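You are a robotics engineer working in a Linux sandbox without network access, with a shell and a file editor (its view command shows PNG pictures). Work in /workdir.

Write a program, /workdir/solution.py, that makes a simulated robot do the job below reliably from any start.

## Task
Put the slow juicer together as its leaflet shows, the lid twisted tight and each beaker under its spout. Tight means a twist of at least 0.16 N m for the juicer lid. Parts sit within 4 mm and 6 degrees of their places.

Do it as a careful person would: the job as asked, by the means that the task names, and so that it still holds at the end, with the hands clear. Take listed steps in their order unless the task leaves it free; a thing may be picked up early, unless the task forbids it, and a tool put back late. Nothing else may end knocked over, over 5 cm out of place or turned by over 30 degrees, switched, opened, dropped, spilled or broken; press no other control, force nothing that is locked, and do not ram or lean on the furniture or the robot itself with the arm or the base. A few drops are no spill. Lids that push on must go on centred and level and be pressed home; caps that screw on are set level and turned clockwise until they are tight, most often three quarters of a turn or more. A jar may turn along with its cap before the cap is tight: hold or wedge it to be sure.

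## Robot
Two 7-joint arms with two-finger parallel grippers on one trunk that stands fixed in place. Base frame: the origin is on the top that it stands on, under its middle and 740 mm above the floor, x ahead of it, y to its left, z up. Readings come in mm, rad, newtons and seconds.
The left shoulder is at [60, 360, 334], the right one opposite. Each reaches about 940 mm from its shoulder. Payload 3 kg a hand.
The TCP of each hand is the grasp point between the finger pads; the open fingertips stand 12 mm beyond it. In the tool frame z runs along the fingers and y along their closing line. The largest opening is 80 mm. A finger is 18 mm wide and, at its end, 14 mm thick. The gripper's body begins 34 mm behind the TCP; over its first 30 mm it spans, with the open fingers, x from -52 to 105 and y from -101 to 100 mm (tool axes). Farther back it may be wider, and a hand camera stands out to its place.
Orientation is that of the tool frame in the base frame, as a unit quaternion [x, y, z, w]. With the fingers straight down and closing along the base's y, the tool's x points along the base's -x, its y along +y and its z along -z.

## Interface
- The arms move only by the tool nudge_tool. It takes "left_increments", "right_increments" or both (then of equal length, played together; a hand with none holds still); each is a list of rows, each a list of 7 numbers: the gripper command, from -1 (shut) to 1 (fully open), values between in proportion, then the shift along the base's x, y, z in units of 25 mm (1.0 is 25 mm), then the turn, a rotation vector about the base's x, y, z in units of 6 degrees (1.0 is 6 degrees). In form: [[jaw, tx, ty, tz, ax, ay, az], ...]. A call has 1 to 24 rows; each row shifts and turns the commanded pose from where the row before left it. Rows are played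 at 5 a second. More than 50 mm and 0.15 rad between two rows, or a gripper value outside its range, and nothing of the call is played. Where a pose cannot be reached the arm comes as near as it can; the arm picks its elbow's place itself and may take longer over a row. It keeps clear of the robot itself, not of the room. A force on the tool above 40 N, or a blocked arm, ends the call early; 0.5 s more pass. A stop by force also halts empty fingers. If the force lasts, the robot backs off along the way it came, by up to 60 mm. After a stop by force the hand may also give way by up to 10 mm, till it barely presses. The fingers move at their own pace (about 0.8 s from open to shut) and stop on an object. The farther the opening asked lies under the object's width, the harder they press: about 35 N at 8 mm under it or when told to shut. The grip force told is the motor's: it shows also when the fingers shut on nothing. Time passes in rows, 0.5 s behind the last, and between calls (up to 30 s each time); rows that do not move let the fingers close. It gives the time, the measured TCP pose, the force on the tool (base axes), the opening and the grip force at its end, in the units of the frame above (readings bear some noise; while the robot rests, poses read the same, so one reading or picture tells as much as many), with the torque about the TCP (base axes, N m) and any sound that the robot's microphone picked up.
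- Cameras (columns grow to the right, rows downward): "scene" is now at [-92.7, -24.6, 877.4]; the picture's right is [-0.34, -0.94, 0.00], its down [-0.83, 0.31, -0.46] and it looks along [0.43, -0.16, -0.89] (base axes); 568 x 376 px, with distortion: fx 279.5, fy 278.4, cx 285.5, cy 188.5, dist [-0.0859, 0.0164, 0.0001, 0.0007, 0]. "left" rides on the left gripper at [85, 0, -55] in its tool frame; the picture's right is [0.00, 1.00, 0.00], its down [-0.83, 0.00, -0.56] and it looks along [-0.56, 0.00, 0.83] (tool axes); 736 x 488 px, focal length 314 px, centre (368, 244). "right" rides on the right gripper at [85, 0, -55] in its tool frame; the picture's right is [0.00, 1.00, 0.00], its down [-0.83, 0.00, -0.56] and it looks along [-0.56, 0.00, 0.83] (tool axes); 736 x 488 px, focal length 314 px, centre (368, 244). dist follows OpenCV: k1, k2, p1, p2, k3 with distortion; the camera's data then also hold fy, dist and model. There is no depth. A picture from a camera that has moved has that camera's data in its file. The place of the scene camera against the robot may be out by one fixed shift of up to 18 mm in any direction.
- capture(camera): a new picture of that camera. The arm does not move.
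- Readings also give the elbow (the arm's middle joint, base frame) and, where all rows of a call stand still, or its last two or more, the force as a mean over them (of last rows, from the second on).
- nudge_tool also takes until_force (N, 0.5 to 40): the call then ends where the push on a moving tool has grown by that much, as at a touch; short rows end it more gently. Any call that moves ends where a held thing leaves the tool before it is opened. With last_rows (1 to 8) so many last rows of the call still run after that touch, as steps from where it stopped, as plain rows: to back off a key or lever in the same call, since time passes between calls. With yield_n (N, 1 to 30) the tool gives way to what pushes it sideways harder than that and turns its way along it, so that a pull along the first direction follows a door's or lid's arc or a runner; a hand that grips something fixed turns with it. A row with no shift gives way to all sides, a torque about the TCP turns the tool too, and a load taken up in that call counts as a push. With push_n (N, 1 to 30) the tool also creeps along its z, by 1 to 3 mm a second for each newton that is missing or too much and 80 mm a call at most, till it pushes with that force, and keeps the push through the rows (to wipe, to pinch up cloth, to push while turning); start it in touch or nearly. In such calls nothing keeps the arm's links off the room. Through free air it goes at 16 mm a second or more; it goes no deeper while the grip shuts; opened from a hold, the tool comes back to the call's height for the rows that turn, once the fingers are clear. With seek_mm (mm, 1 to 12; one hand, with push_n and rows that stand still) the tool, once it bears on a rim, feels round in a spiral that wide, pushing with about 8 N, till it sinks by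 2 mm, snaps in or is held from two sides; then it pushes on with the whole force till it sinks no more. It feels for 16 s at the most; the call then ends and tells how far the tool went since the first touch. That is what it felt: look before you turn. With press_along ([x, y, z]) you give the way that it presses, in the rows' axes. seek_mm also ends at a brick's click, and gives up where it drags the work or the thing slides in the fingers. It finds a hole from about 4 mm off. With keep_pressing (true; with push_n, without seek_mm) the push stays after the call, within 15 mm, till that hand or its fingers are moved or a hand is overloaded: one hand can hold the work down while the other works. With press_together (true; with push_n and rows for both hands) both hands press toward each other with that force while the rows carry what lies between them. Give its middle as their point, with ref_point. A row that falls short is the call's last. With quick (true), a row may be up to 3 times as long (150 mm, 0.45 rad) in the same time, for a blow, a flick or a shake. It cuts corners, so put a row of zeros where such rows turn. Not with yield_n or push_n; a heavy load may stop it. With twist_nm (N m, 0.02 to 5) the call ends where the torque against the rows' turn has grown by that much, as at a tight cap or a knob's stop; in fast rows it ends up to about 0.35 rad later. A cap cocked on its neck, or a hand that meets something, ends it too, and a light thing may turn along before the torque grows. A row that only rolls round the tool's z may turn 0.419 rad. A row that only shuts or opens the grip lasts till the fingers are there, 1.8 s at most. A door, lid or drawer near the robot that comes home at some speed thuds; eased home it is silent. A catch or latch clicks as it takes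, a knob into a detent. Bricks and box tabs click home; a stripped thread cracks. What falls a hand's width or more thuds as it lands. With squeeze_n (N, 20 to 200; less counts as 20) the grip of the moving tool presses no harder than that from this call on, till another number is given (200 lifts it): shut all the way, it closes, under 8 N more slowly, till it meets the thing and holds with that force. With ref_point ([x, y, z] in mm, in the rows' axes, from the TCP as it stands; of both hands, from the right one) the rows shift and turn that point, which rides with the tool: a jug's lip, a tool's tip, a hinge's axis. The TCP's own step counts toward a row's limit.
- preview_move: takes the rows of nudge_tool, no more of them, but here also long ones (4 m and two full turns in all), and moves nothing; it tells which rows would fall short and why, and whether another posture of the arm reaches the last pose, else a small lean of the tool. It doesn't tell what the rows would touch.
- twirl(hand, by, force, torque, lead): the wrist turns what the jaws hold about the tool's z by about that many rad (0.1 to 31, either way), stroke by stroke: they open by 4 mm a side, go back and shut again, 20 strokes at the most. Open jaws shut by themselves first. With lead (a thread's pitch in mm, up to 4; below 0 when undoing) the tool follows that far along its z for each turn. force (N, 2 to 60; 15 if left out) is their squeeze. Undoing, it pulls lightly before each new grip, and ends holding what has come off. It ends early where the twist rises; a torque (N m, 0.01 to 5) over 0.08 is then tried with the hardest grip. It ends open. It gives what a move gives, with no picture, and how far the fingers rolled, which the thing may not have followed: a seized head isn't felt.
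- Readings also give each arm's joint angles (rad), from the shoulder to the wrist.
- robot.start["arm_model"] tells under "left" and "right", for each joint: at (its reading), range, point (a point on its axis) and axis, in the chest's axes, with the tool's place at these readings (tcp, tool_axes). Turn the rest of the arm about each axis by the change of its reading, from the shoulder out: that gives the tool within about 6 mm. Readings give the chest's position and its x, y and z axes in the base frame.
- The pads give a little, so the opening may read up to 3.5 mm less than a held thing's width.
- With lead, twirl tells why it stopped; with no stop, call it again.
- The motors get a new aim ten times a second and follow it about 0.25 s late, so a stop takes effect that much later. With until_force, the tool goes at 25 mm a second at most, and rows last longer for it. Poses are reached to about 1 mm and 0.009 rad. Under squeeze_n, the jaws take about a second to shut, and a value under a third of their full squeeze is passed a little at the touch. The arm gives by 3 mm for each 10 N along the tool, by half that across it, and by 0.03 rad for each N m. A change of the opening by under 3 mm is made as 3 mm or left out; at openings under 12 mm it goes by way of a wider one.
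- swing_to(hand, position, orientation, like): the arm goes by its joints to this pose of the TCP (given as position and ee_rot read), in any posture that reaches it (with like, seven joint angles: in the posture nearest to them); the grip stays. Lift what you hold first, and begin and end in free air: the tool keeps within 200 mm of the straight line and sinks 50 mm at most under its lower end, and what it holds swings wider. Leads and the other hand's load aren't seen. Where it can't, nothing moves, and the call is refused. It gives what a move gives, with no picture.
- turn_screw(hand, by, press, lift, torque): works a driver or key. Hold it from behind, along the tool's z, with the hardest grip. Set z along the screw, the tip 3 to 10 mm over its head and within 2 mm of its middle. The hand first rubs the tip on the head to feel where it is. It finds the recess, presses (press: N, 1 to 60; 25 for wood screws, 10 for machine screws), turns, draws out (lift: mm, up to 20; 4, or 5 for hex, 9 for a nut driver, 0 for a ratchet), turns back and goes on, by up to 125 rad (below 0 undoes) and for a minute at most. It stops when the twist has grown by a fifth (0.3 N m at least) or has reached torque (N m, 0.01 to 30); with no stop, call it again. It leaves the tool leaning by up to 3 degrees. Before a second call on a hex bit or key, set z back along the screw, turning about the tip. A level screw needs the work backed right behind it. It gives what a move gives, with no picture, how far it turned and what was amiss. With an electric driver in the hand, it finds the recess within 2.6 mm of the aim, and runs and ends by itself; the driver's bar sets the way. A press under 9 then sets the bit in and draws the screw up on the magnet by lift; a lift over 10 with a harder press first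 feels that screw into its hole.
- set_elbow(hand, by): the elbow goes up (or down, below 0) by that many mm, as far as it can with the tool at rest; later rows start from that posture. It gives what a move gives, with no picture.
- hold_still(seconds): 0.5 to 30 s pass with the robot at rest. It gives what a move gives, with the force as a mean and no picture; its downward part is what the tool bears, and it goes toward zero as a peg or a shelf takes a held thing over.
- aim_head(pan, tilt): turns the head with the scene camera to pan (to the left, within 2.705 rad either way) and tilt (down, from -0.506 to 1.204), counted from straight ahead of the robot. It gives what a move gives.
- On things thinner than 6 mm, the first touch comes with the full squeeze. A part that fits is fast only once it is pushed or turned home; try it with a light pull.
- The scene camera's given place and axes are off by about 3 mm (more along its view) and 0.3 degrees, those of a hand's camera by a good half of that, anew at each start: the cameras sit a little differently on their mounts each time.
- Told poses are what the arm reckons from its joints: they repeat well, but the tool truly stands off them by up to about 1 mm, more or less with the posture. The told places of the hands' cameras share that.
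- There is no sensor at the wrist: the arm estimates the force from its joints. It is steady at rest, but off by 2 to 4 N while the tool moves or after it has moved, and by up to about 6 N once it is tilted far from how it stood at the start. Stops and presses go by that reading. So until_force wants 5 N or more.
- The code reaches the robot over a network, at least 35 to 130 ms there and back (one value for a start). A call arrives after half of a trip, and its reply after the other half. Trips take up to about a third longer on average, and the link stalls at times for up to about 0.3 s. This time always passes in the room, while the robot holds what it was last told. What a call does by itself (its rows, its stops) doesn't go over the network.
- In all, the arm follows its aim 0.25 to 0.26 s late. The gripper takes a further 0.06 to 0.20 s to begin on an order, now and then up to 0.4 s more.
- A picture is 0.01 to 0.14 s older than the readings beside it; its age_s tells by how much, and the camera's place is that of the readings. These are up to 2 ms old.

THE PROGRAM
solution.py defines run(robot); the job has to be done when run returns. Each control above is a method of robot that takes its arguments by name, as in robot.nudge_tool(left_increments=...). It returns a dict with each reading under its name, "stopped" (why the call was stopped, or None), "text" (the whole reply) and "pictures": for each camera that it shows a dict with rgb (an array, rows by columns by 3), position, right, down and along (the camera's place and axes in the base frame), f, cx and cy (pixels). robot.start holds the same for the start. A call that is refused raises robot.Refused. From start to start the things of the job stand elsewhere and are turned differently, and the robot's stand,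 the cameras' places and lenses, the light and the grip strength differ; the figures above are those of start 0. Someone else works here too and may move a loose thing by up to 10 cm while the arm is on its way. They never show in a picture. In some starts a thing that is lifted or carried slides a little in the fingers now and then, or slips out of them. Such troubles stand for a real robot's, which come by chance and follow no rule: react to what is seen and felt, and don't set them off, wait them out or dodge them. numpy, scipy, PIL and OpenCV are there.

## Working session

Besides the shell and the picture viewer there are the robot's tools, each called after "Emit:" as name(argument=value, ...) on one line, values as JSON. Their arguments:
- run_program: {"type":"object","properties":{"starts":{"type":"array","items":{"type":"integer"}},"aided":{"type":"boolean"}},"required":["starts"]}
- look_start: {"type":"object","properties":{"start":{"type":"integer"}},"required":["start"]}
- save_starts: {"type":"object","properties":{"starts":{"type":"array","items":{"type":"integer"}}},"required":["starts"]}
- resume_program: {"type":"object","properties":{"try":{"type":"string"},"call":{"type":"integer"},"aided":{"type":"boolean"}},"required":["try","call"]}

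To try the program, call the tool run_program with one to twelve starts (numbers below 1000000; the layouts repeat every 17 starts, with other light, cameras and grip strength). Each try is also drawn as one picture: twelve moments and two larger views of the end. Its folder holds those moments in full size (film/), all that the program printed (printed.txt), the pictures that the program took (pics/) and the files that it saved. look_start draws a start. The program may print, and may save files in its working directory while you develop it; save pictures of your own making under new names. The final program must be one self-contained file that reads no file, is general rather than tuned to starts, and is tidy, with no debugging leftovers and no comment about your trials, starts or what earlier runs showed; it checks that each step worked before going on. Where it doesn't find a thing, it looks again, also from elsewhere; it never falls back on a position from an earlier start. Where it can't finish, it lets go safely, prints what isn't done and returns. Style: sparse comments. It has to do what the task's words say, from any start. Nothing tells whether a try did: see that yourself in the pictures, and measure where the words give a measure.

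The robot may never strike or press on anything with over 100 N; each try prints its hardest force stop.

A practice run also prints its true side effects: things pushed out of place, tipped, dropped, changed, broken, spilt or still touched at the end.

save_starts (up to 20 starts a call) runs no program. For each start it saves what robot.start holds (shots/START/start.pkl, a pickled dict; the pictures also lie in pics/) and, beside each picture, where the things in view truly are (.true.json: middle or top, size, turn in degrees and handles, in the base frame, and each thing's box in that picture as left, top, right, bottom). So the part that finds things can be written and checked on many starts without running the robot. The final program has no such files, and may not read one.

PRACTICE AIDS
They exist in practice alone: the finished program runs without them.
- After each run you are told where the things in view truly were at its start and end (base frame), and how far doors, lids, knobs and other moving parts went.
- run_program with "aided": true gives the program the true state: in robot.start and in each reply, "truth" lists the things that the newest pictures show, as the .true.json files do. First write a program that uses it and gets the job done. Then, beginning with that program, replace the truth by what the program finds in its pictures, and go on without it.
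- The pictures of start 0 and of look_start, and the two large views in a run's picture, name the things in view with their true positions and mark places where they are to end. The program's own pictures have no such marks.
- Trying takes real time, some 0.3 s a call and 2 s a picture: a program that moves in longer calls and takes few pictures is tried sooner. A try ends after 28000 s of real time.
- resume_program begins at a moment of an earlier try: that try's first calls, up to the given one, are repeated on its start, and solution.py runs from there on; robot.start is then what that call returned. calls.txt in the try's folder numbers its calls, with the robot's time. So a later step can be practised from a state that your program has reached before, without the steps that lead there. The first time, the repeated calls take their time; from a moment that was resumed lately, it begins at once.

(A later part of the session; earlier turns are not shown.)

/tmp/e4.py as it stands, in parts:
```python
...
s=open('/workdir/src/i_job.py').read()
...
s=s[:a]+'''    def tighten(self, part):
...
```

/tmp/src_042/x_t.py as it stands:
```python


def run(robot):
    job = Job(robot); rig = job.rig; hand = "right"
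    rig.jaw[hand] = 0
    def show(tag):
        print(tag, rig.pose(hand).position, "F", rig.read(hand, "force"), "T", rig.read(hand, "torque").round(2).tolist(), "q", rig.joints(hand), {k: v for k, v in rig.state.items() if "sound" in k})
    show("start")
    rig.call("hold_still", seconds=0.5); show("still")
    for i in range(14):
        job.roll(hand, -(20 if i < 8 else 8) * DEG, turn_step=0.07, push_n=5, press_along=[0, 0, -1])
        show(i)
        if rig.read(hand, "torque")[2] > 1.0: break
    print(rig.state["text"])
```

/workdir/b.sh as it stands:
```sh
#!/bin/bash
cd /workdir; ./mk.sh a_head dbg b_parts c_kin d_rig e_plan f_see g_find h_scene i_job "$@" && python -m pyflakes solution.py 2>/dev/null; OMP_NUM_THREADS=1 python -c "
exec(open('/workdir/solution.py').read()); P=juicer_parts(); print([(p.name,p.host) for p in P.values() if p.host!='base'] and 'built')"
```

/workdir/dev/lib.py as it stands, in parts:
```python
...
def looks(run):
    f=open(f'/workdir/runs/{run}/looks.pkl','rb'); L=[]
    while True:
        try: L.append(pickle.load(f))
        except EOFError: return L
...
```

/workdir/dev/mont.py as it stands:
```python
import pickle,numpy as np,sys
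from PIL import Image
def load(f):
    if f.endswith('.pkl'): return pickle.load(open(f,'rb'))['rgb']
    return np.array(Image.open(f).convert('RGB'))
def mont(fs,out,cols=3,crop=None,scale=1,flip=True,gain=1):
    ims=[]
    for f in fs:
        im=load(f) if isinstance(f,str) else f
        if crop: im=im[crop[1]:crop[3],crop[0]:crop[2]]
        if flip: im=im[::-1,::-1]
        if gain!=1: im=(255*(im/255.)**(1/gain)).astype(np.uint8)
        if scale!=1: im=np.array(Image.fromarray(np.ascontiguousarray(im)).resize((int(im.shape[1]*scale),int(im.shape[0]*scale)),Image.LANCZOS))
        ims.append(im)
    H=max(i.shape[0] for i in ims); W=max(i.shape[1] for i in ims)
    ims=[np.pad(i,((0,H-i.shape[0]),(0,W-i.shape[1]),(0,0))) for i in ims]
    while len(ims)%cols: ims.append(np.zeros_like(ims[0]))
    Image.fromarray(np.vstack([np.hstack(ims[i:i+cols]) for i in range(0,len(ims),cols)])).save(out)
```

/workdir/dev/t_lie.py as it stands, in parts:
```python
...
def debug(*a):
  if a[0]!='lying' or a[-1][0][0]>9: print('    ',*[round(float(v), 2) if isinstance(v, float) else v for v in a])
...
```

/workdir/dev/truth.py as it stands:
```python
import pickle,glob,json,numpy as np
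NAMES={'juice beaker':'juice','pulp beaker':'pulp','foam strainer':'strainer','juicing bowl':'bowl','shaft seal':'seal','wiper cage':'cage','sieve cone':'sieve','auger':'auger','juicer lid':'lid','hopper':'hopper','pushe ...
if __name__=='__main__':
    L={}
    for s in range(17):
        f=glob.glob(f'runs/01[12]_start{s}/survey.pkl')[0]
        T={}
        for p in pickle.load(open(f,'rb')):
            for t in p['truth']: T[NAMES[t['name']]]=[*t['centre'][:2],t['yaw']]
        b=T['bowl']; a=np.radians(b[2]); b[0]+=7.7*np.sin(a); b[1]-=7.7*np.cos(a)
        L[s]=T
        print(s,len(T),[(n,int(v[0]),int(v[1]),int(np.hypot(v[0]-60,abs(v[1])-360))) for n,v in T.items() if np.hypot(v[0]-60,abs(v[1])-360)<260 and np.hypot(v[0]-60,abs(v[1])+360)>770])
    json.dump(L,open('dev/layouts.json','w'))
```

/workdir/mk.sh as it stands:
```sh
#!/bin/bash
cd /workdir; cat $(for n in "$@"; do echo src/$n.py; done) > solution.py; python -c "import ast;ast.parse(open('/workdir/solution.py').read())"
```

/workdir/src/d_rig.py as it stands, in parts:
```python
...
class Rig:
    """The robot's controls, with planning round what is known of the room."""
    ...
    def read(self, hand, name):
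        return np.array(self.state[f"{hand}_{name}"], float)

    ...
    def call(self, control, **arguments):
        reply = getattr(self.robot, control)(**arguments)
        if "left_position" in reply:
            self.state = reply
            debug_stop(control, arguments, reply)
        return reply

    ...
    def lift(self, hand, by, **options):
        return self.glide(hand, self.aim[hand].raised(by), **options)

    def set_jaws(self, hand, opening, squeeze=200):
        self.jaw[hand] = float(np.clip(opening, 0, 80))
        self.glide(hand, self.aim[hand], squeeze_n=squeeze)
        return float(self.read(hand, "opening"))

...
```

```bash
cd /workdir && cat src/f_see.py
```

```text
# ---------------------------------------------------------------- seeing

CHANNELS = np.array([[0.6, 0.6, 0.6], [2.0, -2.4, 0.0], [0.0, 1.6, -2.2]], np.float32)
# Bounds of log(red / green), log(green / blue) and log brightness, taken against the table's wood.
COLOURS = {
    "wood": ((-0.1, -0.075, -1.0), (0.12, 0.2, 9)),
    "red": ((0.45, -9, -9), (9, 0.2, 9)),
    "orange": ((0.25, 0.2, -9), (9, 9, 9)),
    "brown": ((0.04, -0.02, -1.6), (0.3, 0.6, -0.1)),
    "glass": ((-0.25, -0.25, -0.7), (0.0, 0.0, 9)),
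    "grey": ((-9, -9, -9), (0.08, -0.06, 9)),
    "black": ((-9, -9, -9), (0.5, 9, -0.6))}


def sample(image, pixels):
    flat = pixels.reshape(-1, 2).astype(np.float32)
    padded = np.zeros((len(flat) // 1024 + 1, 1024, 2), np.float32)
    padded.reshape(-1, 2)[:len(flat)] = flat
    values = cv2.remap(image, padded, None, cv2.INTER_LINEAR).reshape(len(padded) * 1024, -1)
    return values[:len(flat)].reshape(*pixels.shape[:-1], values.shape[1])


def blur(image, sigma):
    return cv2.GaussianBlur(image, (0, 0), sigma)


def edge_fields(rgb, noise=None):
    """The structure tensor, the edges as doubled-angle vectors of length up to 1, and the noise level."""
    mixed = cv2.transform(rgb, CHANNELS)
    mixed[..., 1:] = blur(mixed[..., 1:], 0.8)
    dx, dy = cv2.Sobel(mixed, -1, 1, 0), cv2.Sobel(mixed, -1, 0, 1)
    xx, yy, xy = (np.einsum("ijk,ijk->ij", a, b) for a, b in ((dx, dx), (dy, dy), (dx, dy)))
    noise = noise or 2 * np.median(xx + yy) + 1
    level = np.maximum(1.3 * (blur(xx + yy, 2.0) + noise), xx + yy)
    return np.dstack([xx, yy, xy]), np.dstack([xx - yy, 2 * xy]) / level[..., None], noise


@dataclass
class Lens:
    """What has been learnt of a hand's camera: how it sits off its told place, and how the wood looks to it."""
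    error: np.ndarray = field(default_factory=lambda: np.zeros(6))
    doubt: np.ndarray = field(default_factory=lambda: np.array([1.5, 1.5, 2.5, 0.003, 0.003, 0.003]))
    wood: np.ndarray = field(default_factory=lambda: np.zeros(3))


class View:
    """A picture from a hand's camera, with its edges and what the robot itself hides in it."""

    def __init__(self, picture, lens, opening, spheres):
        self.lens = lens
        self.told = Pose(np.array(picture["position"], float),
                         np.array([picture["right"], picture["down"], picture["along"]], float).T)
        self.focal, self.centre = picture["f"], np.array([picture["cx"], picture["cy"]], float)
        self.rgb = blur(picture["rgb"].astype(np.float32), 0.8)
        self.bright = np.percentile(self.rgb[::4, ::4].max(2), 75)
        self.tensor, self.edges, self.noise = edge_fields(self.rgb)
        self.depth = np.full(self.rgb.shape[:2], 3000, np.float32)
        self.cover(opening, spheres)

    @property
    def camera(self):
        return Pose(self.told.point(self.lens.error[:3]), self.told.axes @ turn_of(self.lens.error[3:]))

    def pixels(self, ahead):
        return ahead[..., :2] / np.maximum(ahead[..., 2:], 1) * self.focal + self.centre

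    def project(self, points):
        return self.pixels(self.camera.local(points))

    def cover(self, opening, spheres):
        centres = self.camera.local(spheres[:, :3])
        around = np.array([(np.cos(a), np.sin(a), 0) for a in np.arange(12) * np.pi / 6])
        for i in np.argsort(-centres[:, 2]):
            if centres[i, 2] > spheres[i, 3]:
                facing = Rotation.align_vectors([centres[i]], [UP])[0].as_matrix()
                self.fill(centres[i] + spheres[i, 3] * around @ facing.T, centres[i, 2])
        for side in (1, -1):
            for piece in FINGER:
                corners = [(x, side * (opening / 2 + y), z) for y, z in piece for x in (-11, 11)]
                self.fill(CAMERA.local(np.array(corners)), 0)

    def fill(self, ahead, depth):
        corners = np.clip(self.pixels(ahead), -3000, 3000).astype(np.int32)
        cv2.fillConvexPoly(self.depth, cv2.convexHull(corners), float(depth))

    def sees(self, points):
        ahead = self.camera.local(points)
        pixels = self.pixels(ahead)
        inside = ((pixels > 3) & (pixels < np.array(self.depth.shape[::-1]) - 4)).all(-1)
        return inside & (ahead[..., 2] > 20) & (ahead[..., 2] < sample(self.depth, pixels)[..., 0])

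    def tone(self, points):
        red, green, blue = np.moveaxis(np.log(sample(self.rgb, self.project(points)) + 8), -1, 0)
        return np.stack([red - green, green - blue, np.maximum(red, blue) - np.log(self.bright + 8)], -1)

    def shows(self, colour, points):
        low, high = COLOURS[colour] + self.lens.wood
        tone = self.tone(points)
        return ((tone > low) & (tone < high)).all(-1)


def hidden(part, points, eye):
    """Which points the part's opaque bodies hide from the eye, all in the part's frame."""
    covered = np.zeros(len(points), bool)
    for body in part.bodies:
        if body.opaque:
            section = np.array(body.section, float)
            (r0, z0), (r1, z1) = section[:-1].T, section[1:].T
            rise = np.where(z1 == z0, 1e-3, z1 - z0)
            p = (points - body.origin) @ body.axes
            ray = (eye - points) @ body.axes
            ray /= norm(ray)[:, None]
            radius, growth = r0 + (r1 - r0) / rise * (p[:, 2:] - z0), (r1 - r0) / rise * ray[:, 2:]
            a = (ray[:, :2] ** 2).sum(1)[:, None] - growth ** 2
            b = (p[:, :2] * ray[:, :2]).sum(1)[:, None] - radius * growth
            c = (p[:, :2] ** 2).sum(1)[:, None] - radius ** 2
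            with np.errstate(invalid="ignore", divide="ignore"):
                reach = (-b + np.array([1, -1])[:, None, None] * np.sqrt(b * b - a * c)) / a
                share = (p[:, 2:] + reach * ray[:, 2:] - z0) / rise
                covered |= ((reach > 0.8) & (share >= 0) & (share <= 1)).any((0, 2))
    return covered


def stroke(start, end, spacing):
    """Points along a straight edge, each with its direction."""
    start, way = np.asarray(start, float), np.subtract(end, start)
    count = max(1, int(norm(way) / spacing))
    points = start + (np.arange(count)[:, None] + 0.5) / count * way
    return np.hstack([points, np.tile(way / norm(way), (count, 1))])


def circle(radius, height, spacing):
    angle = np.linspace(0, 2 * np.pi, max(12, int(2 * np.pi * radius / spacing)), endpoint=False)
    cos, sin, zero = np.cos(angle), np.sin(angle), np.zeros_like(angle)
    return np.column_stack([radius * cos, radius * sin, zero + height, -sin, cos, zero])


def outline(part, eye, spacing, turned=True):
    """The edges that a part shows to the eye, in its frame; without turned, only those that no turn changes."""
    edges = [stroke(*line, spacing) for line in part.lines if turned]
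    for body in part.bodies:
        if not turned and not body.centred:
            continue
        x, y, z = (eye - body.origin) @ body.axes
        found = [circle(r, h, spacing) for r, h in set(body.section) if r > 0]
        for (r0, z0), (r1, z1) in zip(body.section, body.section[1:]):
            grazing = (r0 + (r1 - r0) / (z1 - z0) * (z - z0)) / (np.hypot(x, y) + 1e-6) if abs(z1 - z0) > 4 else 1
            for angle in np.arctan2(y, x) + np.array([1, -1]) * np.arccos(grazing) if abs(grazing) < 1 else ():
                cos, sin = np.cos(angle), np.sin(angle)
                found.append(stroke((r0 * cos, r0 * sin, z0), (r1 * cos, r1 * sin, z1), spacing))
        found = np.vstack(found)
        edges.append(np.hstack([body.origin + found[:, :3] @ body.axes.T, found[:, 3:] @ body.axes.T]))
    edges = np.vstack(edges)
    return edges[~hidden(part, edges[:, :3], eye)]


def visible(view, points, others):
    shown = view.sees(points)
    for other in others:
        shown &= ~hidden(other, other.pose.local(points), other.pose.local(view.camera.position))
    return shown


def shown_edges(view, part, pose, others=(), spacing=3.0, turned=True):
    """A part's visible edge points in the room, their normals in the picture and the share of the outline they are."""
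    edges = outline(part, pose.local(view.camera.position), spacing, turned)
    points, ways = pose.point(edges[:, :3]), edges[:, 3:] @ pose.axes.T
    shown = visible(view, points, others)
    along = view.project(points[shown] + 0.1 * ways[shown]) - view.project(points[shown])
    return points[shown], along[:, ::-1] * (1, -1) / (norm(along)[:, None] + 1e-9), shown.mean()


def doubled(normals):
    return np.stack([normals[..., 0] ** 2 - normals[..., 1] ** 2, 2 * normals[..., 0] * normals[..., 1]], -1)


def agreement(views, part, pose, shifts=np.zeros((1, 3)), others=(), turned=True):
    """How well the pictures' edges follow the part's outline at each shift, and how many views' worth show it."""
    total, weight = np.zeros(len(shifts)), 0.0
    for view in views:
        if view.sees(pose.point(circle(part.radius, part.height / 2, 20)[:, :3])).any():
            points, normals, share = shown_edges(view, part, pose, others, part.radius / 8, turned)
            if share > 0.15:
                field_ = sample(view.edges, view.project(points + shifts[:, None]))
                total += share * (field_ * doubled(normals)).sum(-1).mean(-1)
                weight += share
    return total / (weight + 0.1), weight


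def colouring(views, colour, points):
    """The share of the points (along the last axis) that show the colour."""
    seen = [view.sees(points) for view in views]
    hits = sum((view.shows(colour, points) & mask).sum(-1) for view, mask in zip(views, seen))
    return hits / (sum(mask.sum(-1) for mask in seen) + 1)


def flat_grid(low, high, step, height=0.0):
    x, y = np.meshgrid(*(np.arange(a, b + step / 2, step) for a, b in zip(low, high)))
    return np.dstack([x, y, np.full(x.shape, float(height))])


def likely_spots(views, part, room, low, high, count, step=2.5):
    """Places on the table where a ring of the part's size and colour shows."""
    colour, radius, height = part.patch
    grid = flat_grid(np.subtract(low, 70), np.add(high, 70), step, height)
    around = flat_grid((-70, -70), (70, 70), step)[..., :2]

    def ring(*radii):
        weights = np.max([np.clip(1 - np.abs(norm(around) - r) / step, 0, 1) for r in radii], 0)
        return weights / weights.sum()

    def gather(image, kernel):
        return cv2.filter2D(image.astype(np.float32), -1, kernel)

    rim = ring(*(r for body in part.bodies if body.centred for r, h in body.section if r and abs(h - height) < 4))
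    across = rim[..., None] * doubled(around / (norm(around)[..., None] + 1e-9))
    seen, edges, tint = 0, 0, 0
    for view in views:
        mask = view.sees(grid)
        seen += mask
        edges += edge_fields(sample(view.rgb, view.project(grid)), view.noise)[1] * mask[..., None]
        tint += view.shows(colour, grid) & mask
    score = (sum(gather(edges[..., i], across[..., i]) for i in (0, 1)) / (gather(seen, rim) + 0.3)
             * (0.2 + gather(tint, ring(radius)) / (gather(seen, ring(radius)) + 0.3)))
    inside = ((grid[..., :2] > low) & (grid[..., :2] < high)).all(-1) & room.has_place(grid)
    peaks = (score == ndimage.maximum_filter(score, 9)) & inside
    return grid[peaks][np.argsort(-score[peaks])[:count]] * (1, 1, 0)


def best_shift(views, part, pose, reach, others=(), turned=True):
    """Slides a pose level to where the outline fits best."""
    nearest = min(norm(view.told.position - pose.position) for view in views)
    shifts = flat_grid((-reach, -reach), (reach, reach), max(nearest / 300, reach / 20)).reshape(-1, 3)
    score, _ = agreement(views, part, pose, shifts, others, turned)
    return Pose(pose.position + shifts[score.argmax()], pose.axes), score.max()


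def best_near(views, part, pose, shifts, turns, pivot, others=(), bias=1.0):
    """The best fitting of the poses shifted and turned about a pivot; a small change is the likelier."""
    found = []
    for turn in turns:
        turned = Pose(pivot + turn_of(turn) @ (pose.position - pivot), turn_of(turn) @ pose.axes)
        score = agreement(views, part, turned, shifts, others)[0] - bias * (0.006 * norm(shifts) + 0.4 * norm(turn))
        found.append((score.max(), Pose(turned.position + shifts[score.argmax()], turned.axes)))
    return max(found, key=lambda pair: pair[0])[1]


def best_turn(views, part, pose, others=()):
    """Turns a pose about its axis to where the marks and straight edges fit best."""
    angles = np.arange(0, part.period, 3 * DEG)
    turns = pose.axes @ rot(2, angles)
    score = 0.08 * np.cos(pose.yaw + angles - part.pose.yaw) if part.pose else np.zeros(len(turns))
    for colour, start, end in part.marks:
        points = pose.position + stroke(start, end, 2.0)[:, :3] @ turns.transpose(0, 2, 1)
        score += colouring(views, colour, points) / len(part.marks)
    score += [2 * agreement(views, part, Pose(pose.position, axes), others=others)[0][0] for axes in turns]
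    return Pose(pose.position, turns[score.argmax()])


def edge_offsets(view, points, normals, reach):
    """For each point, the distance in pixels along its normal to the best edge, and a weight."""
    steps = np.arange(-reach - 0.5, reach + 0.51, 0.5)
    pixels = view.project(points)[:, None] + steps[:, None] * normals[:, None]
    nx, ny = normals.T
    alike = np.einsum("nsk,nk->ns", sample(view.edges, pixels), doubled(normals))
    slope = np.sqrt(np.einsum("nsk,kn->ns", sample(view.tensor, pixels), [nx * nx, ny * ny, 2 * nx * ny]).clip(0))
    peak = (slope[:, 1:-1] >= slope[:, 2:]) & (slope[:, 1:-1] > slope[:, :-2])
    merit = peak * alike[:, 1:-1] * np.exp(-0.5 * (steps[1:-1] / reach) ** 2)
    row, best = np.arange(len(points)), merit.argmax(1) + 1
    before, top, after = (slope[row, best + i] for i in (-1, 0, 1))
    found = merit.max(1) > 0.3
    offset = found * (steps[best] + 0.25 * (before - after) / np.minimum(before - 2 * top + after, -1e-6))
    return offset, found * alike[row, best] / (1 + (3 * offset / reach) ** 2)


LEVEL = (30, 30, 0.01, 1e-4, 1e-4, 0.3)


def fit(views, parts, poses, doubt=LEVEL, others=(), lenses=(), reaches=(5, 4, 3, 2, 2, 1.5, 1.5)):
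    """Refines poses, and the given lenses, against the edges. doubt: how far a pose may be off (shift, turn)."""
    spread = np.concatenate([np.multiply(doubt, (1, 1, 1, 1, 1, 1 if part.period else 1e-4)) for part in parts]
                            + [lens.doubt for lens in lenses])
    change, moved, errors = np.zeros(len(spread)), list(poses), [lens.error for lens in lenses]
    for reach in reaches:
        square, pull = np.diag(spread ** -2.0), -change / spread ** 2
        for view in views:
            camera = view.camera
            lens_columns = [6 * (len(parts) + k) + i for k, lens in enumerate(lenses) if lens is view.lens for i in range(6)]
            for k, (part, pose) in enumerate(zip(parts, moved)):
                points, normals, share = shown_edges(view, part, pose, [p for p in others if p is not part])
                if share < 0.1:
                    continue
                offset, weight = edge_offsets(view, points, normals, reach)
                ahead = camera.local(points)
                inward = -(normals * ahead[:, :2]).sum(1) / ahead[:, 2]
                slope = view.focal / ahead[:, 2:] * np.column_stack([normals, inward])
                in_room = slope @ camera.axes.T
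                columns = list(range(6 * k, 6 * k + 6)) + lens_columns
                rows = np.hstack([in_room, np.cross(points - pose.position, in_room), -slope, np.cross(slope, ahead)])
                rows = rows[:, :len(columns)]
                square[np.ix_(columns, columns)] += rows.T @ (rows * weight[:, None]) / 8
                pull[columns] += rows.T @ (weight * offset) / 8
        change += np.linalg.solve(square, pull)
        blocks = change.reshape(-1, 6)
        moved = [Pose(pose.position + c[:3], turn_of(c[3:]) @ pose.axes) for pose, c in zip(poses, blocks)]
        for lens, error, c in zip(lenses, errors, blocks[len(parts):]):
            lens.error = error + c
    return moved
```

```bash
cd /workdir && cat dev/show.py; python dev/show.py 048_start33 63,64,65,76,77,89 200,120,540,440 3
```

```text
import sys; sys.path.insert(0,'/workdir/dev')
from lib import *
from PIL import Image
run=sys.argv[1]; ns=[int(a) for a in sys.argv[2].split(',')]; box=[int(a) for a in sys.argv[3].split(',')] if len(sys.argv)>3 else [0,0,736,488]
F=picfiles(run); cols=int(sys.argv[4]) if len(sys.argv)>4 else 3; W=1500//cols; H=int(W*(box[3]-box[1])/(box[2]-box[0]))
ims=[]
for n in ns:
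    im=np.array(Image.open(F[n-1]).convert('RGB').crop(box).resize((W,H),Image.BICUBIC)); cv2.putText(im,str(n),(5,22),0,.7,(255,255,0),2); ims.append(im)
while len(ims)%cols: ims.append(ims[0]*0)
Image.fromarray(np.vstack([np.hstack(ims[i:i+cols]) for i in range(0,len(ims),cols)])).save('/tmp/show.png')
```

View /tmp/show.png

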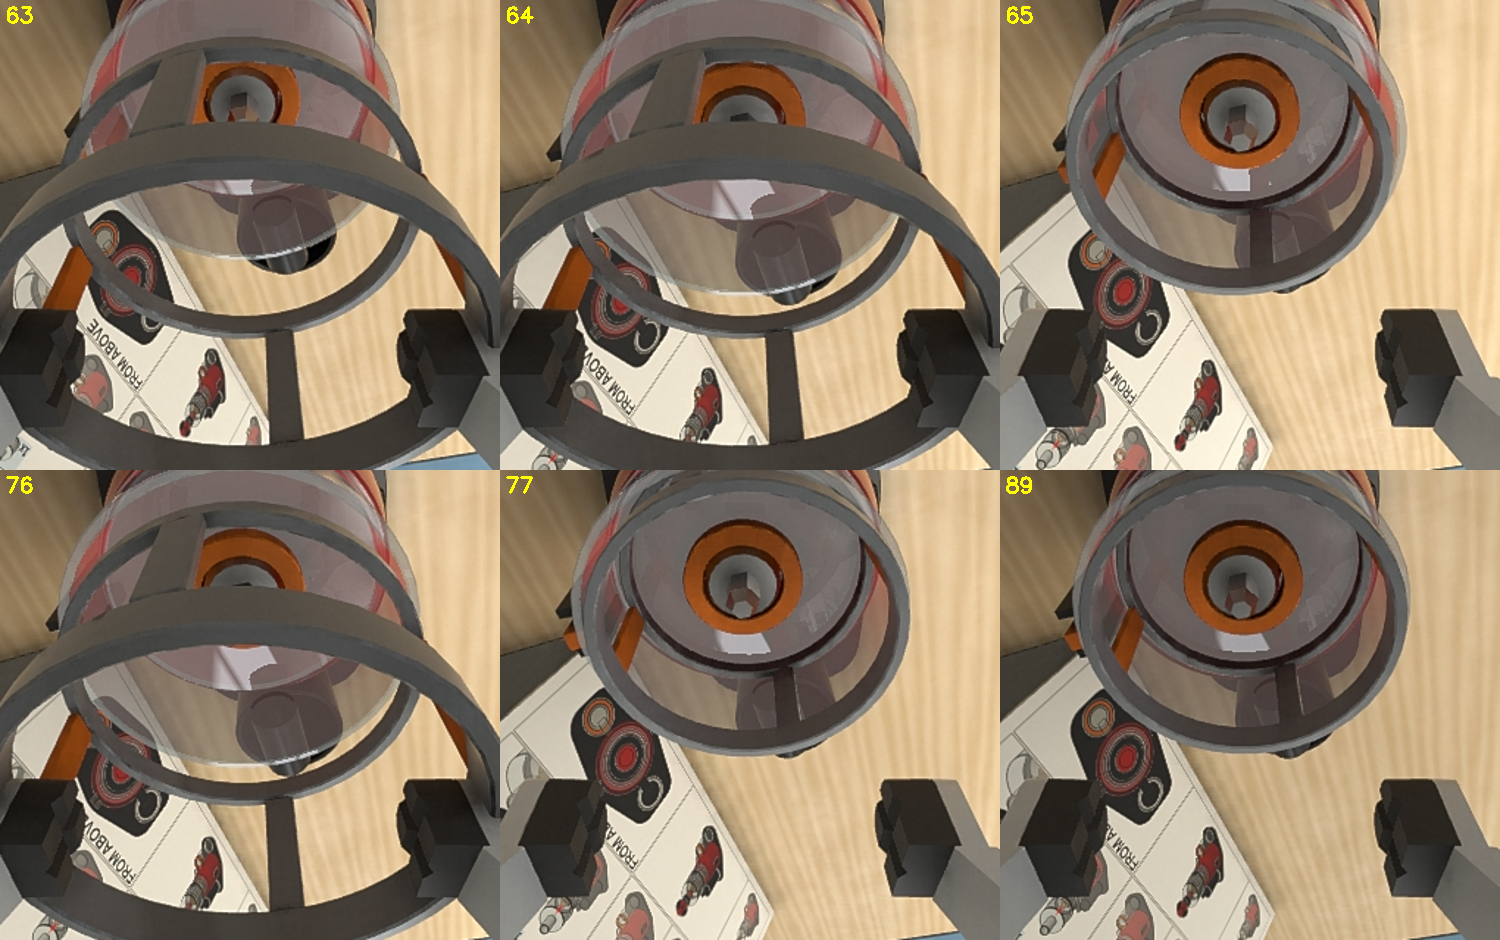

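```bash
cd /workdir && ls runs/048_start33/pics/*.png | sed -n '4,$p' | sed -n '75,78p;87,90p'; head -3 runs/048_start33/calls.txt; awk 'NR>=318 && NR<=345' runs/048_start33/calls.txt | cut -c1-200; cat src/x_t.py
```

```text
runs/048_start33/pics/350_right.png
runs/048_start33/pics/352_right.png
runs/048_start33/pics/361_right.png
runs/048_start33/pics/366_right.png
runs/048_start33/pics/401_right.png
runs/048_start33/pics/403_right.png
runs/048_start33/pics/411_right.png
runs/048_start33/pics/417_right.png
1 2.4 s swing_to
2 4.4 s swing_to
3 4.5 s capture
318 481.6 s nudge_tool
319 483.2 s nudge_tool
320 483.3 s capture
321 484.1 s nudge_tool
322 498.4 s nudge_tool
323 500.4 s swing_to
324 500.4 s preview_move
325 500.5 s capture
326 502.7 s nudge_tool
327 502.8 s capture
328 505.3 s nudge_tool
329 505.4 s capture
330 511.0 s nudge_tool
331 512.6 s nudge_tool
332 513.6 s nudge_tool
333 513.8 s capture
334 515.9 s swing_to
335 517.5 s swing_to
336 517.6 s preview_move
337 517.7 s capture
338 523.1 s nudge_tool
339 525.4 s nudge_tool
340 526.1 s nudge_tool
341 527.1 s nudge_tool
342 529.7 s nudge_tool
343 532.0 s nudge_tool
344 533.7 s swing_to
345 533.8 s preview_move


def run(robot):
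    rig = Rig(robot, [])
    hand = "left"
    rig.state = robot.hold_still(seconds=0.5); rig.aim[hand] = rig.pose(hand)
    print('empty', rig.read(hand, 'force'))
    for squeeze in (25, 200):
        print('closed', rig.set_jaws(hand, 0, squeeze), rig.read(hand, 'grasp_force'))
        for k in range(2):
            print(rig.lift(hand, 8, step=10), rig.read(hand, 'opening'), rig.read(hand, 'grasp_force'))
        rig.call('hold_still', seconds=2)
        print('force', rig.read(hand, 'force'), [(t['centre'], t['tilt']) for t in robot.capture(camera=hand)['truth'] if t['name'] == 'auger'])
        rig.lift(hand, -16, step=10)
        rig.set_jaws(hand, 50)
        rig.call('hold_still', seconds=2)
        print('empty', rig.read(hand, 'force'))
```

```bash
cd /workdir && awk 'NR>=308 && NR<=321' runs/048_start33/calls.txt | cut -c1-200; grep -n "def picfiles" -A6 dev/lib.py; python - <<'E'
import pickle,numpy as np
np.set_printoptions(precision=2,suppress=True)
f=open('/workdir/runs/048_start33/looks.pkl','rb');L=[]
try:
    while 1: L.append(pickle.load(f))
except EOFError: pass
for n in (62,64,65,76,77,88,89,100,101):
    l=L[n-1];s=l['state'];t=[t for t in l['truth'] if 'cage' in t['name']][0]
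    print(n,l['time'],s['right_position'],s['right_opening'],s['right_grasp_force'],t['centre'],t['yaw'],t['tilt'])
E
```

```text
308 471.2 s swing_to
309 471.2 s preview_move
310 471.3 s capture
311 473.0 s nudge_tool
312 473.1 s capture
313 474.1 s nudge_tool
314 475.0 s nudge_tool
315 475.8 s nudge_tool
316 479.8 s nudge_tool
317 480.6 s nudge_tool
318 481.6 s nudge_tool
319 483.2 s nudge_tool
320 483.3 s capture
321 484.1 s nudge_tool
49:def picfiles(run):
50-    return [f for f in sorted(glob.glob(f"/workdir/runs/{run}/pics/*.png"),key=lambda f:int(os.path.basename(f).split("_")[0])) if not os.path.basename(f).startswith('000')]
51-def runview(run,n,lens=None):
52-    """n: the picture's number in debug.txt"""
53-    from PIL import Image
54-    L=looks(run)[n-1]; f=picfiles(run)[n-1]; j=json.load(open(f[:-4]+'.json'))
55-    j=j.get('camera',j); j['rgb']=np.array(Image.open(f).convert('RGB')); h=L['hand']; st=L['state']; o=other_hand(h)
62 378.6 [188.3, 154.4, 198.1] 70.6 0.0 [190.0, 156.0, 169.0] -106.0 0
64 384.9 [422.8, -75.6, 222.4] 70.8 0.1 [424.0, -74.0, 194.0] -93.0 0
65 394.7 [421.9, -75.9, 231.4] 60.8 0.1 [426.0, -77.0, 133.0] -94.0 0
76 473.0 [422.8, -75.7, 221.4] 70.6 0.0 [423.0, -75.0, 192.0] -93.0 0
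77 483.2 [422.3, -76.1, 233.2] 60.8 0.1 [421.0, -77.0, 133.0] -88.0 0
88 555.0 [423.1, -75.8, 222.0] 70.6 0.0 [423.0, -76.0, 193.0] -94.0 0
89 565.0 [421.9, -76.1, 233.2] 60.5 0.1 [421.0, -79.0, 133.0] -86.0 0
100 637.2 [422.8, -77.6, 221.5] 70.8 0.0 [423.0, -76.0, 193.0] -82.0 0
101 647.5 [422.6, -77.0, 232.7] 60.8 0.0 [423.0, -76.0, 133.0] -81.0 0
```

```bash
cd /workdir && cat > src/x_t.py <<'E'


def run(robot):
    rig = Rig(robot, [])
    hand = "right"
    rig.jaw[hand] = 79.5
    def show(tag):
        t = [t for t in robot.capture(camera=hand)['truth'] if 'cage' in t['name']][0]
        print(tag, rig.read(hand, 'position'), rig.read(hand, 'force'), rig.read(hand, 'opening'), t['centre'], t['yaw'], t['tilt'])
    show('start')
    print(rig.lift(hand, 133 - 3 - 192, step=4, until_force=6)); show('lowered')
    rig.lift(hand, 0.7); show('eased')
    rig.set_jaws(hand, 60.5); show('released')
    for k in range(4):
        rig.lift(hand, 5, step=15); show('up')
E
./b.sh x_t
```

```text
built
```

Emit:
resume_program(try="048_start33", call=315, aided=true)

```text
start 33: the program ran to its end; ended at 485 s after 15 calls; force stops 0; side effects: none; picture: runs/049_start33/film.png
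truly, at the start (base frame, mm): juicer base middle [423.0, -76.0, 67.0], turned -94.0 degrees; juice beaker middle [255.0, 364.0, 38.0], turned 57.0 degrees; foam strainer middle [70.0, 227.0, 12.0], turned 15.0 degrees; pulp beaker middle [388.0, 442.0, 40.0], turned -26.0 degrees; shaft seal middle [185.0, -112.0, 5.0], turned 10.0 degrees; wiper cage middle [190.0, 156.0, 29.0], turned -106.0 degrees; pusher middle [208.0, -308.0, 41.0], turned 22.0 degrees; sieve cone middle [179.0, -9.0, 35.0], turned -169.0 degrees; auger middle [320.0, -308.0, 37.0], turned 156.0 degrees; juicing bowl middle [407.0, 217.0, 25.0], turned -93.0 degrees; juicer lid middle [467.0, -374.0, 46.0], turned 17.0 degrees; juicer leaflet middle [636.0, 185.0, 133.0], turned -90.0 degrees
truly, at the end (base frame, mm): juicer base middle [423.0, -76.0, 67.0], turned -94.0 degrees; juice beaker middle [416.0, -178.0, 45.0], turned -6.0 degrees; foam strainer middle [416.0, -178.0, 79.0], turned -58.0 degrees; pulp beaker middle [429.0, 25.0, 47.0], turned -106.0 degrees; shaft seal middle [423.0, -76.0, 109.0], turned 159.0 degrees; wiper cage middle [421.0, -78.0, 133.0], turned -87.0 degrees; pusher middle [208.0, -308.0, 41.0], turned 22.0 degrees; sieve cone middle [179.0, -9.0, 35.0], turned -169.0 degrees; auger middle [320.0, -308.0, 37.0], turned 156.0 degrees; juicing bowl middle [431.0, -77.0, 125.0], turned -93.0 degrees; juicer lid middle [467.0, -374.0, 46.0], turned 17.0 degrees; juicer leaflet middle [636.0, 185.0, 133.0], turned -90.0 degrees
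start [422.1 -75.9 222.1] [-3.4  0.5 -2.9] 70.6 [423.0, -76.0, 193.0] -93.0 0
stopped in row 16 (right hand): the force on the tool changed by as much as was asked; the commanded pose now lies on the row's line, as far along as the tool got
lowered [422.8 -76.1 162. ] [-0.9 -1.2 -2.2] 70.6 [423.0, -76.0, 133.0] -93.0 0
eased [422.7 -76.2 162.7] [-0.9 -0.9 -2.8] 70.6 [423.0, -76.0, 134.0] -93.0 0
released [422.7 -76.2 162.7] [-0.8 -0.7 -2.6] 60.8 [421.0, -78.0, 133.0] -87.0 0
up [422.7 -75.9 167.8] [-0.9  0.5 -3. ] 60.8 [421.0, -78.0, 133.0] -87.0 0
up [422.4 -76.4 172.7] [ 0.4  0.9 -2.4] 60.8 [421.0, -78.0, 133.0] -87.0 0
up [422.7 -76.1 177.7] [ 1.1 -0.5 -2.4] 60.8 [421.0, -78.0, 133.0] -87.0 0
up [422.5 -76.4 183. ] [-0.8  0.1 -3.7] 60.8 [421.0, -78.0, 133.0] -87.0 0
```

```bash
cd /workdir && cat > src/x_t.py <<'E'


def run(robot):
    rig = Rig(robot, [])
    hand = "right"
    rig.jaw[hand] = 79.5
    def show(tag):
        t = [t for t in robot.capture(camera=hand)['truth'] if 'cage' in t['name']][0]
        debug(tag, rig.read(hand, 'position'), rig.read(hand, 'force'), rig.read(hand, 'opening'), t['centre'], t['yaw'], t['tilt'])
    rig.lift(hand, 133 - 3 - 192, step=4, until_force=6); show('lowered')
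    rig.lift(hand, 0.7); show('eased')
    for o in (76, 72.8, 69.6, 66.4, 63.2, 60):
        rig.set_jaws(hand, o); show(o)
    for k in range(3):
        rig.set_jaws(hand, 79.5); show('shut')
        rig.lift(hand, 0.7 * k); 
        rig.set_jaws(hand, 60.5); show('released')
        rig.lift(hand, -0.7 * k); 
E
./b.sh x_t
```

```text
built
```

Emit:
resume_program(try="048_start33", call=315, aided=true)

```text
start 33: the program ran to its end; ended at 518 s after 34 calls; force stops 0; side effects: none; picture: runs/050_start33/film.png
truly, at the start (base frame, mm): juicer base middle [423.0, -76.0, 67.0], turned -94.0 degrees; juice beaker middle [255.0, 364.0, 38.0], turned 57.0 degrees; foam strainer middle [70.0, 227.0, 12.0], turned 15.0 degrees; pulp beaker middle [388.0, 442.0, 40.0], turned -26.0 degrees; shaft seal middle [185.0, -112.0, 5.0], turned 10.0 degrees; wiper cage middle [190.0, 156.0, 29.0], turned -106.0 degrees; pusher middle [208.0, -308.0, 41.0], turned 22.0 degrees; sieve cone middle [179.0, -9.0, 35.0], turned -169.0 degrees; auger middle [320.0, -308.0, 37.0], turned 156.0 degrees; juicing bowl middle [407.0, 217.0, 25.0], turned -93.0 degrees; juicer lid middle [467.0, -374.0, 46.0], turned 17.0 degrees; juicer leaflet middle [636.0, 185.0, 133.0], turned -90.0 degrees
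truly, at the end (base frame, mm): juicer base middle [423.0, -76.0, 67.0], turned -94.0 degrees; juice beaker middle [416.0, -178.0, 45.0], turned -6.0 degrees; foam strainer middle [416.0, -178.0, 79.0], turned -58.0 degrees; pulp beaker middle [429.0, 25.0, 47.0], turned -106.0 degrees; shaft seal middle [424.0, -76.0, 109.0], turned 158.0 degrees; wiper cage middle [423.0, -76.0, 133.0], turned -92.0 degrees; pusher middle [208.0, -308.0, 41.0], turned 22.0 degrees; sieve cone middle [179.0, -9.0, 35.0], turned -169.0 degrees; auger middle [320.0, -308.0, 37.0], turned 156.0 degrees; juicing bowl middle [432.0, -77.0, 125.0], turned -94.0 degrees; juicer lid middle [467.0, -374.0, 46.0], turned 17.0 degrees; juicer leaflet middle [636.0, 185.0, 133.0], turned -90.0 degrees
```

```bash
cd /workdir && cat runs/050_start33/debug.txt
```

```text
lowered [422.8 -76.2 162.1] [-1.3 -1.6 -1.7] 70.6 [423.0, -76.0, 133.0] -93.0 0
eased [422.6 -75.8 162.9] [-1.1 -1.4 -2.7] 70.6 [423.0, -76.0, 134.0] -93.0 0
76 [422.6 -75.8 162.7] [-1.3 -1.5 -2.7] 70.0 [423.0, -76.0, 134.0] -93.0 0
72.8 [422.6 -75.9 162.6] [-1.3 -1.7 -2.6] 69.7 [423.0, -76.0, 134.0] -93.0 0
69.6 [422.6 -75.9 162.6] [-1.2 -1.6 -2.9] 69.4 [423.0, -76.0, 134.0] -93.0 0
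66.4 [422.6 -75.9 162.5] [-1.2 -1.6 -2.3] 62.2 [423.0, -76.0, 133.0] -92.0 0
63.2 [422.6 -75.9 162.5] [-1.  -1.5 -2.4] 63.3 [423.0, -76.0, 133.0] -92.0 0
60 [422.6 -75.9 162.5] [-1.2 -1.6 -2.3] 60.2 [423.0, -76.0, 133.0] -92.0 0
shut [422.6 -75.9 162.4] [-1.2 -1.7 -2.4] 70.6 [423.0, -76.0, 133.0] -92.0 0
released [422.6 -75.9 162.4] [-1.3 -1.7 -2.5] 60.5 [423.0, -76.0, 133.0] -92.0 0
shut [422.6 -75.9 162.4] [-1.3 -1.4 -2.5] 70.6 [423.0, -76.0, 133.0] -92.0 0
released [422.6 -75.9 163.2] [-1.4 -1.6 -2.9] 60.8 [423.0, -76.0, 133.0] -92.0 0
shut [422.6 -76.  163.2] [-1.6 -1.7 -2.5] 70.6 [423.0, -76.0, 133.0] -92.0 0
released [422.7 -76.3 164. ] [-1.4 -1.3 -2.3] 60.8 [423.0, -76.0, 133.0] -92.0 0
```

```bash
cd /workdir && awk '($2>384 && $2<396) || ($2>554.9 && $2<566)' runs/048_start33/calls.txt | tr '\n' ';'; cat > src/x_t.py <<'E'


def run(robot):
    rig = Rig(robot, [])
    hand = "right"
    rig.jaw[hand] = 79.5
    def show(tag):
        t = [t for t in robot.capture(camera=hand)['truth'] if 'cage' in t['name']][0]
        print(tag, rig.read(hand, 'position'), rig.read(hand, 'opening'), t['centre'], t['yaw'], t['tilt'])
    rig.lift(hand, 159 - rig.read(hand, 'position')[2], step=4, until_force=6)
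    rig.lift(hand, 0.7); show('eased')
    for o in (69.5, 60.5):
        rig.set_jaws(hand, o); show(o)
E
./b.sh x_t
```

```text
261 384.9 s nudge_tool;262 385.0 s capture;263 386.0 s nudge_tool;264 386.8 s nudge_tool;265 387.6 s nudge_tool;266 391.4 s nudge_tool;267 392.2 s nudge_tool;268 393.1 s nudge_tool;269 394.7 s nudge_tool;270 394.8 s capture;271 395.6 s nudge_tool;359 555.0 s nudge_tool;360 555.0 s capture;361 556.0 s nudge_tool;362 556.8 s nudge_tool;363 557.6 s nudge_tool;364 561.7 s nudge_tool;365 562.5 s nudge_tool;366 563.4 s nudge_tool;367 565.0 s nudge_tool;368 565.1 s capture;369 565.9 s nudge_tool;built
```

Emit:
resume_program(try="048_start33", call=315, aided=true)

```text
start 33: the program ran to its end; ended at 483 s after 7 calls; force stops 0; side effects: none; picture: runs/051_start33/film.png
truly, at the start (base frame, mm): juicer base middle [423.0, -76.0, 67.0], turned -94.0 degrees; juice beaker middle [255.0, 364.0, 38.0], turned 57.0 degrees; foam strainer middle [70.0, 227.0, 12.0], turned 15.0 degrees; pulp beaker middle [388.0, 442.0, 40.0], turned -26.0 degrees; shaft seal middle [185.0, -112.0, 5.0], turned 10.0 degrees; wiper cage middle [190.0, 156.0, 29.0], turned -106.0 degrees; pusher middle [208.0, -308.0, 41.0], turned 22.0 degrees; sieve cone middle [179.0, -9.0, 35.0], turned -169.0 degrees; auger middle [320.0, -308.0, 37.0], turned 156.0 degrees; juicing bowl middle [407.0, 217.0, 25.0], turned -93.0 degrees; juicer lid middle [467.0, -374.0, 46.0], turned 17.0 degrees; juicer leaflet middle [636.0, 185.0, 133.0], turned -90.0 degrees
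truly, at the end (base frame, mm): juicer base middle [423.0, -76.0, 67.0], turned -94.0 degrees; juice beaker middle [416.0, -178.0, 45.0], turned -6.0 degrees; foam strainer middle [416.0, -178.0, 79.0], turned -58.0 degrees; pulp beaker middle [429.0, 25.0, 47.0], turned -106.0 degrees; shaft seal middle [423.0, -76.0, 109.0], turned 158.0 degrees; wiper cage middle [422.0, -78.0, 133.0], turned -87.0 degrees; pusher middle [208.0, -308.0, 41.0], turned 22.0 degrees; sieve cone middle [179.0, -9.0, 35.0], turned -169.0 degrees; auger middle [320.0, -308.0, 37.0], turned 156.0 degrees; juicing bowl middle [431.0, -77.0, 125.0], turned -93.0 degrees; juicer lid middle [467.0, -374.0, 46.0], turned 17.0 degrees; juicer leaflet middle [636.0, 185.0, 133.0], turned -90.0 degrees
eased [422.5 -75.9 162.9] 70.6 [423.0, -76.0, 134.0] -93.0 0
69.5 [422.5 -76.  162.7] 67.5 [422.0, -79.0, 133.0] -87.0 0
60.5 [422.5 -76.  162.7] 59.4 [422.0, -78.0, 133.0] -87.0 0
```

```bash
cd /workdir && cat > src/x_t.py <<'E'


def run(robot):
    rig = Rig(robot, [])
    hand = "right"
    rig.jaw[hand] = 79.5
    def show(tag):
        t = [t for t in robot.capture(camera=hand)['truth'] if 'cage' in t['name']][0]
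        print(tag, rig.read(hand, 'position'), rig.read(hand, 'opening'), t['centre'], t['yaw'], t['tilt'])
    rig.lift(hand, 159 - rig.read(hand, 'position')[2], step=4, until_force=6)
    rig.lift(hand, 0.7); show('eased')
    r = rig.call('nudge_tool', right_increments=[[float(o) / 40 - 1, 0, 0, 0, 0, 0, 0] for o in np.linspace(79.5, 60.5, 7)[1:]]); show(r['time'])
E
./b.sh x_t
```

```text
built
```

Emit:
resume_program(try="048_start33", call=315, aided=true)

```text
start 33: the program ran to its end; ended at 488 s after 5 calls; force stops 0; side effects: none; picture: runs/052_start33/film.png
truly, at the start (base frame, mm): juicer base middle [423.0, -76.0, 67.0], turned -94.0 degrees; juice beaker middle [255.0, 364.0, 38.0], turned 57.0 degrees; foam strainer middle [70.0, 227.0, 12.0], turned 15.0 degrees; pulp beaker middle [388.0, 442.0, 40.0], turned -26.0 degrees; shaft seal middle [185.0, -112.0, 5.0], turned 10.0 degrees; wiper cage middle [190.0, 156.0, 29.0], turned -106.0 degrees; pusher middle [208.0, -308.0, 41.0], turned 22.0 degrees; sieve cone middle [179.0, -9.0, 35.0], turned -169.0 degrees; auger middle [320.0, -308.0, 37.0], turned 156.0 degrees; juicing bowl middle [407.0, 217.0, 25.0], turned -93.0 degrees; juicer lid middle [467.0, -374.0, 46.0], turned 17.0 degrees; juicer leaflet middle [636.0, 185.0, 133.0], turned -90.0 degrees
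truly, at the end (base frame, mm): juicer base middle [423.0, -76.0, 67.0], turned -94.0 degrees; juice beaker middle [416.0, -178.0, 45.0], turned -6.0 degrees; foam strainer middle [416.0, -178.0, 79.0], turned -58.0 degrees; pulp beaker middle [429.0, 25.0, 47.0], turned -106.0 degrees; shaft seal middle [423.0, -76.0, 109.0], turned 159.0 degrees; wiper cage middle [423.0, -77.0, 133.0], turned -90.0 degrees; pusher middle [208.0, -308.0, 41.0], turned 22.0 degrees; sieve cone middle [179.0, -9.0, 35.0], turned -169.0 degrees; auger middle [320.0, -308.0, 37.0], turned 156.0 degrees; juicing bowl middle [431.0, -77.0, 125.0], turned -93.0 degrees; juicer lid middle [467.0, -374.0, 46.0], turned 17.0 degrees; juicer leaflet middle [636.0, 185.0, 133.0], turned -90.0 degrees
eased [422.5 -75.9 162.9] 70.6 [423.0, -76.0, 134.0] -93.0 0
488.1 [422.6 -76.  162.6] 59.6 [423.0, -77.0, 133.0] -90.0 0
```

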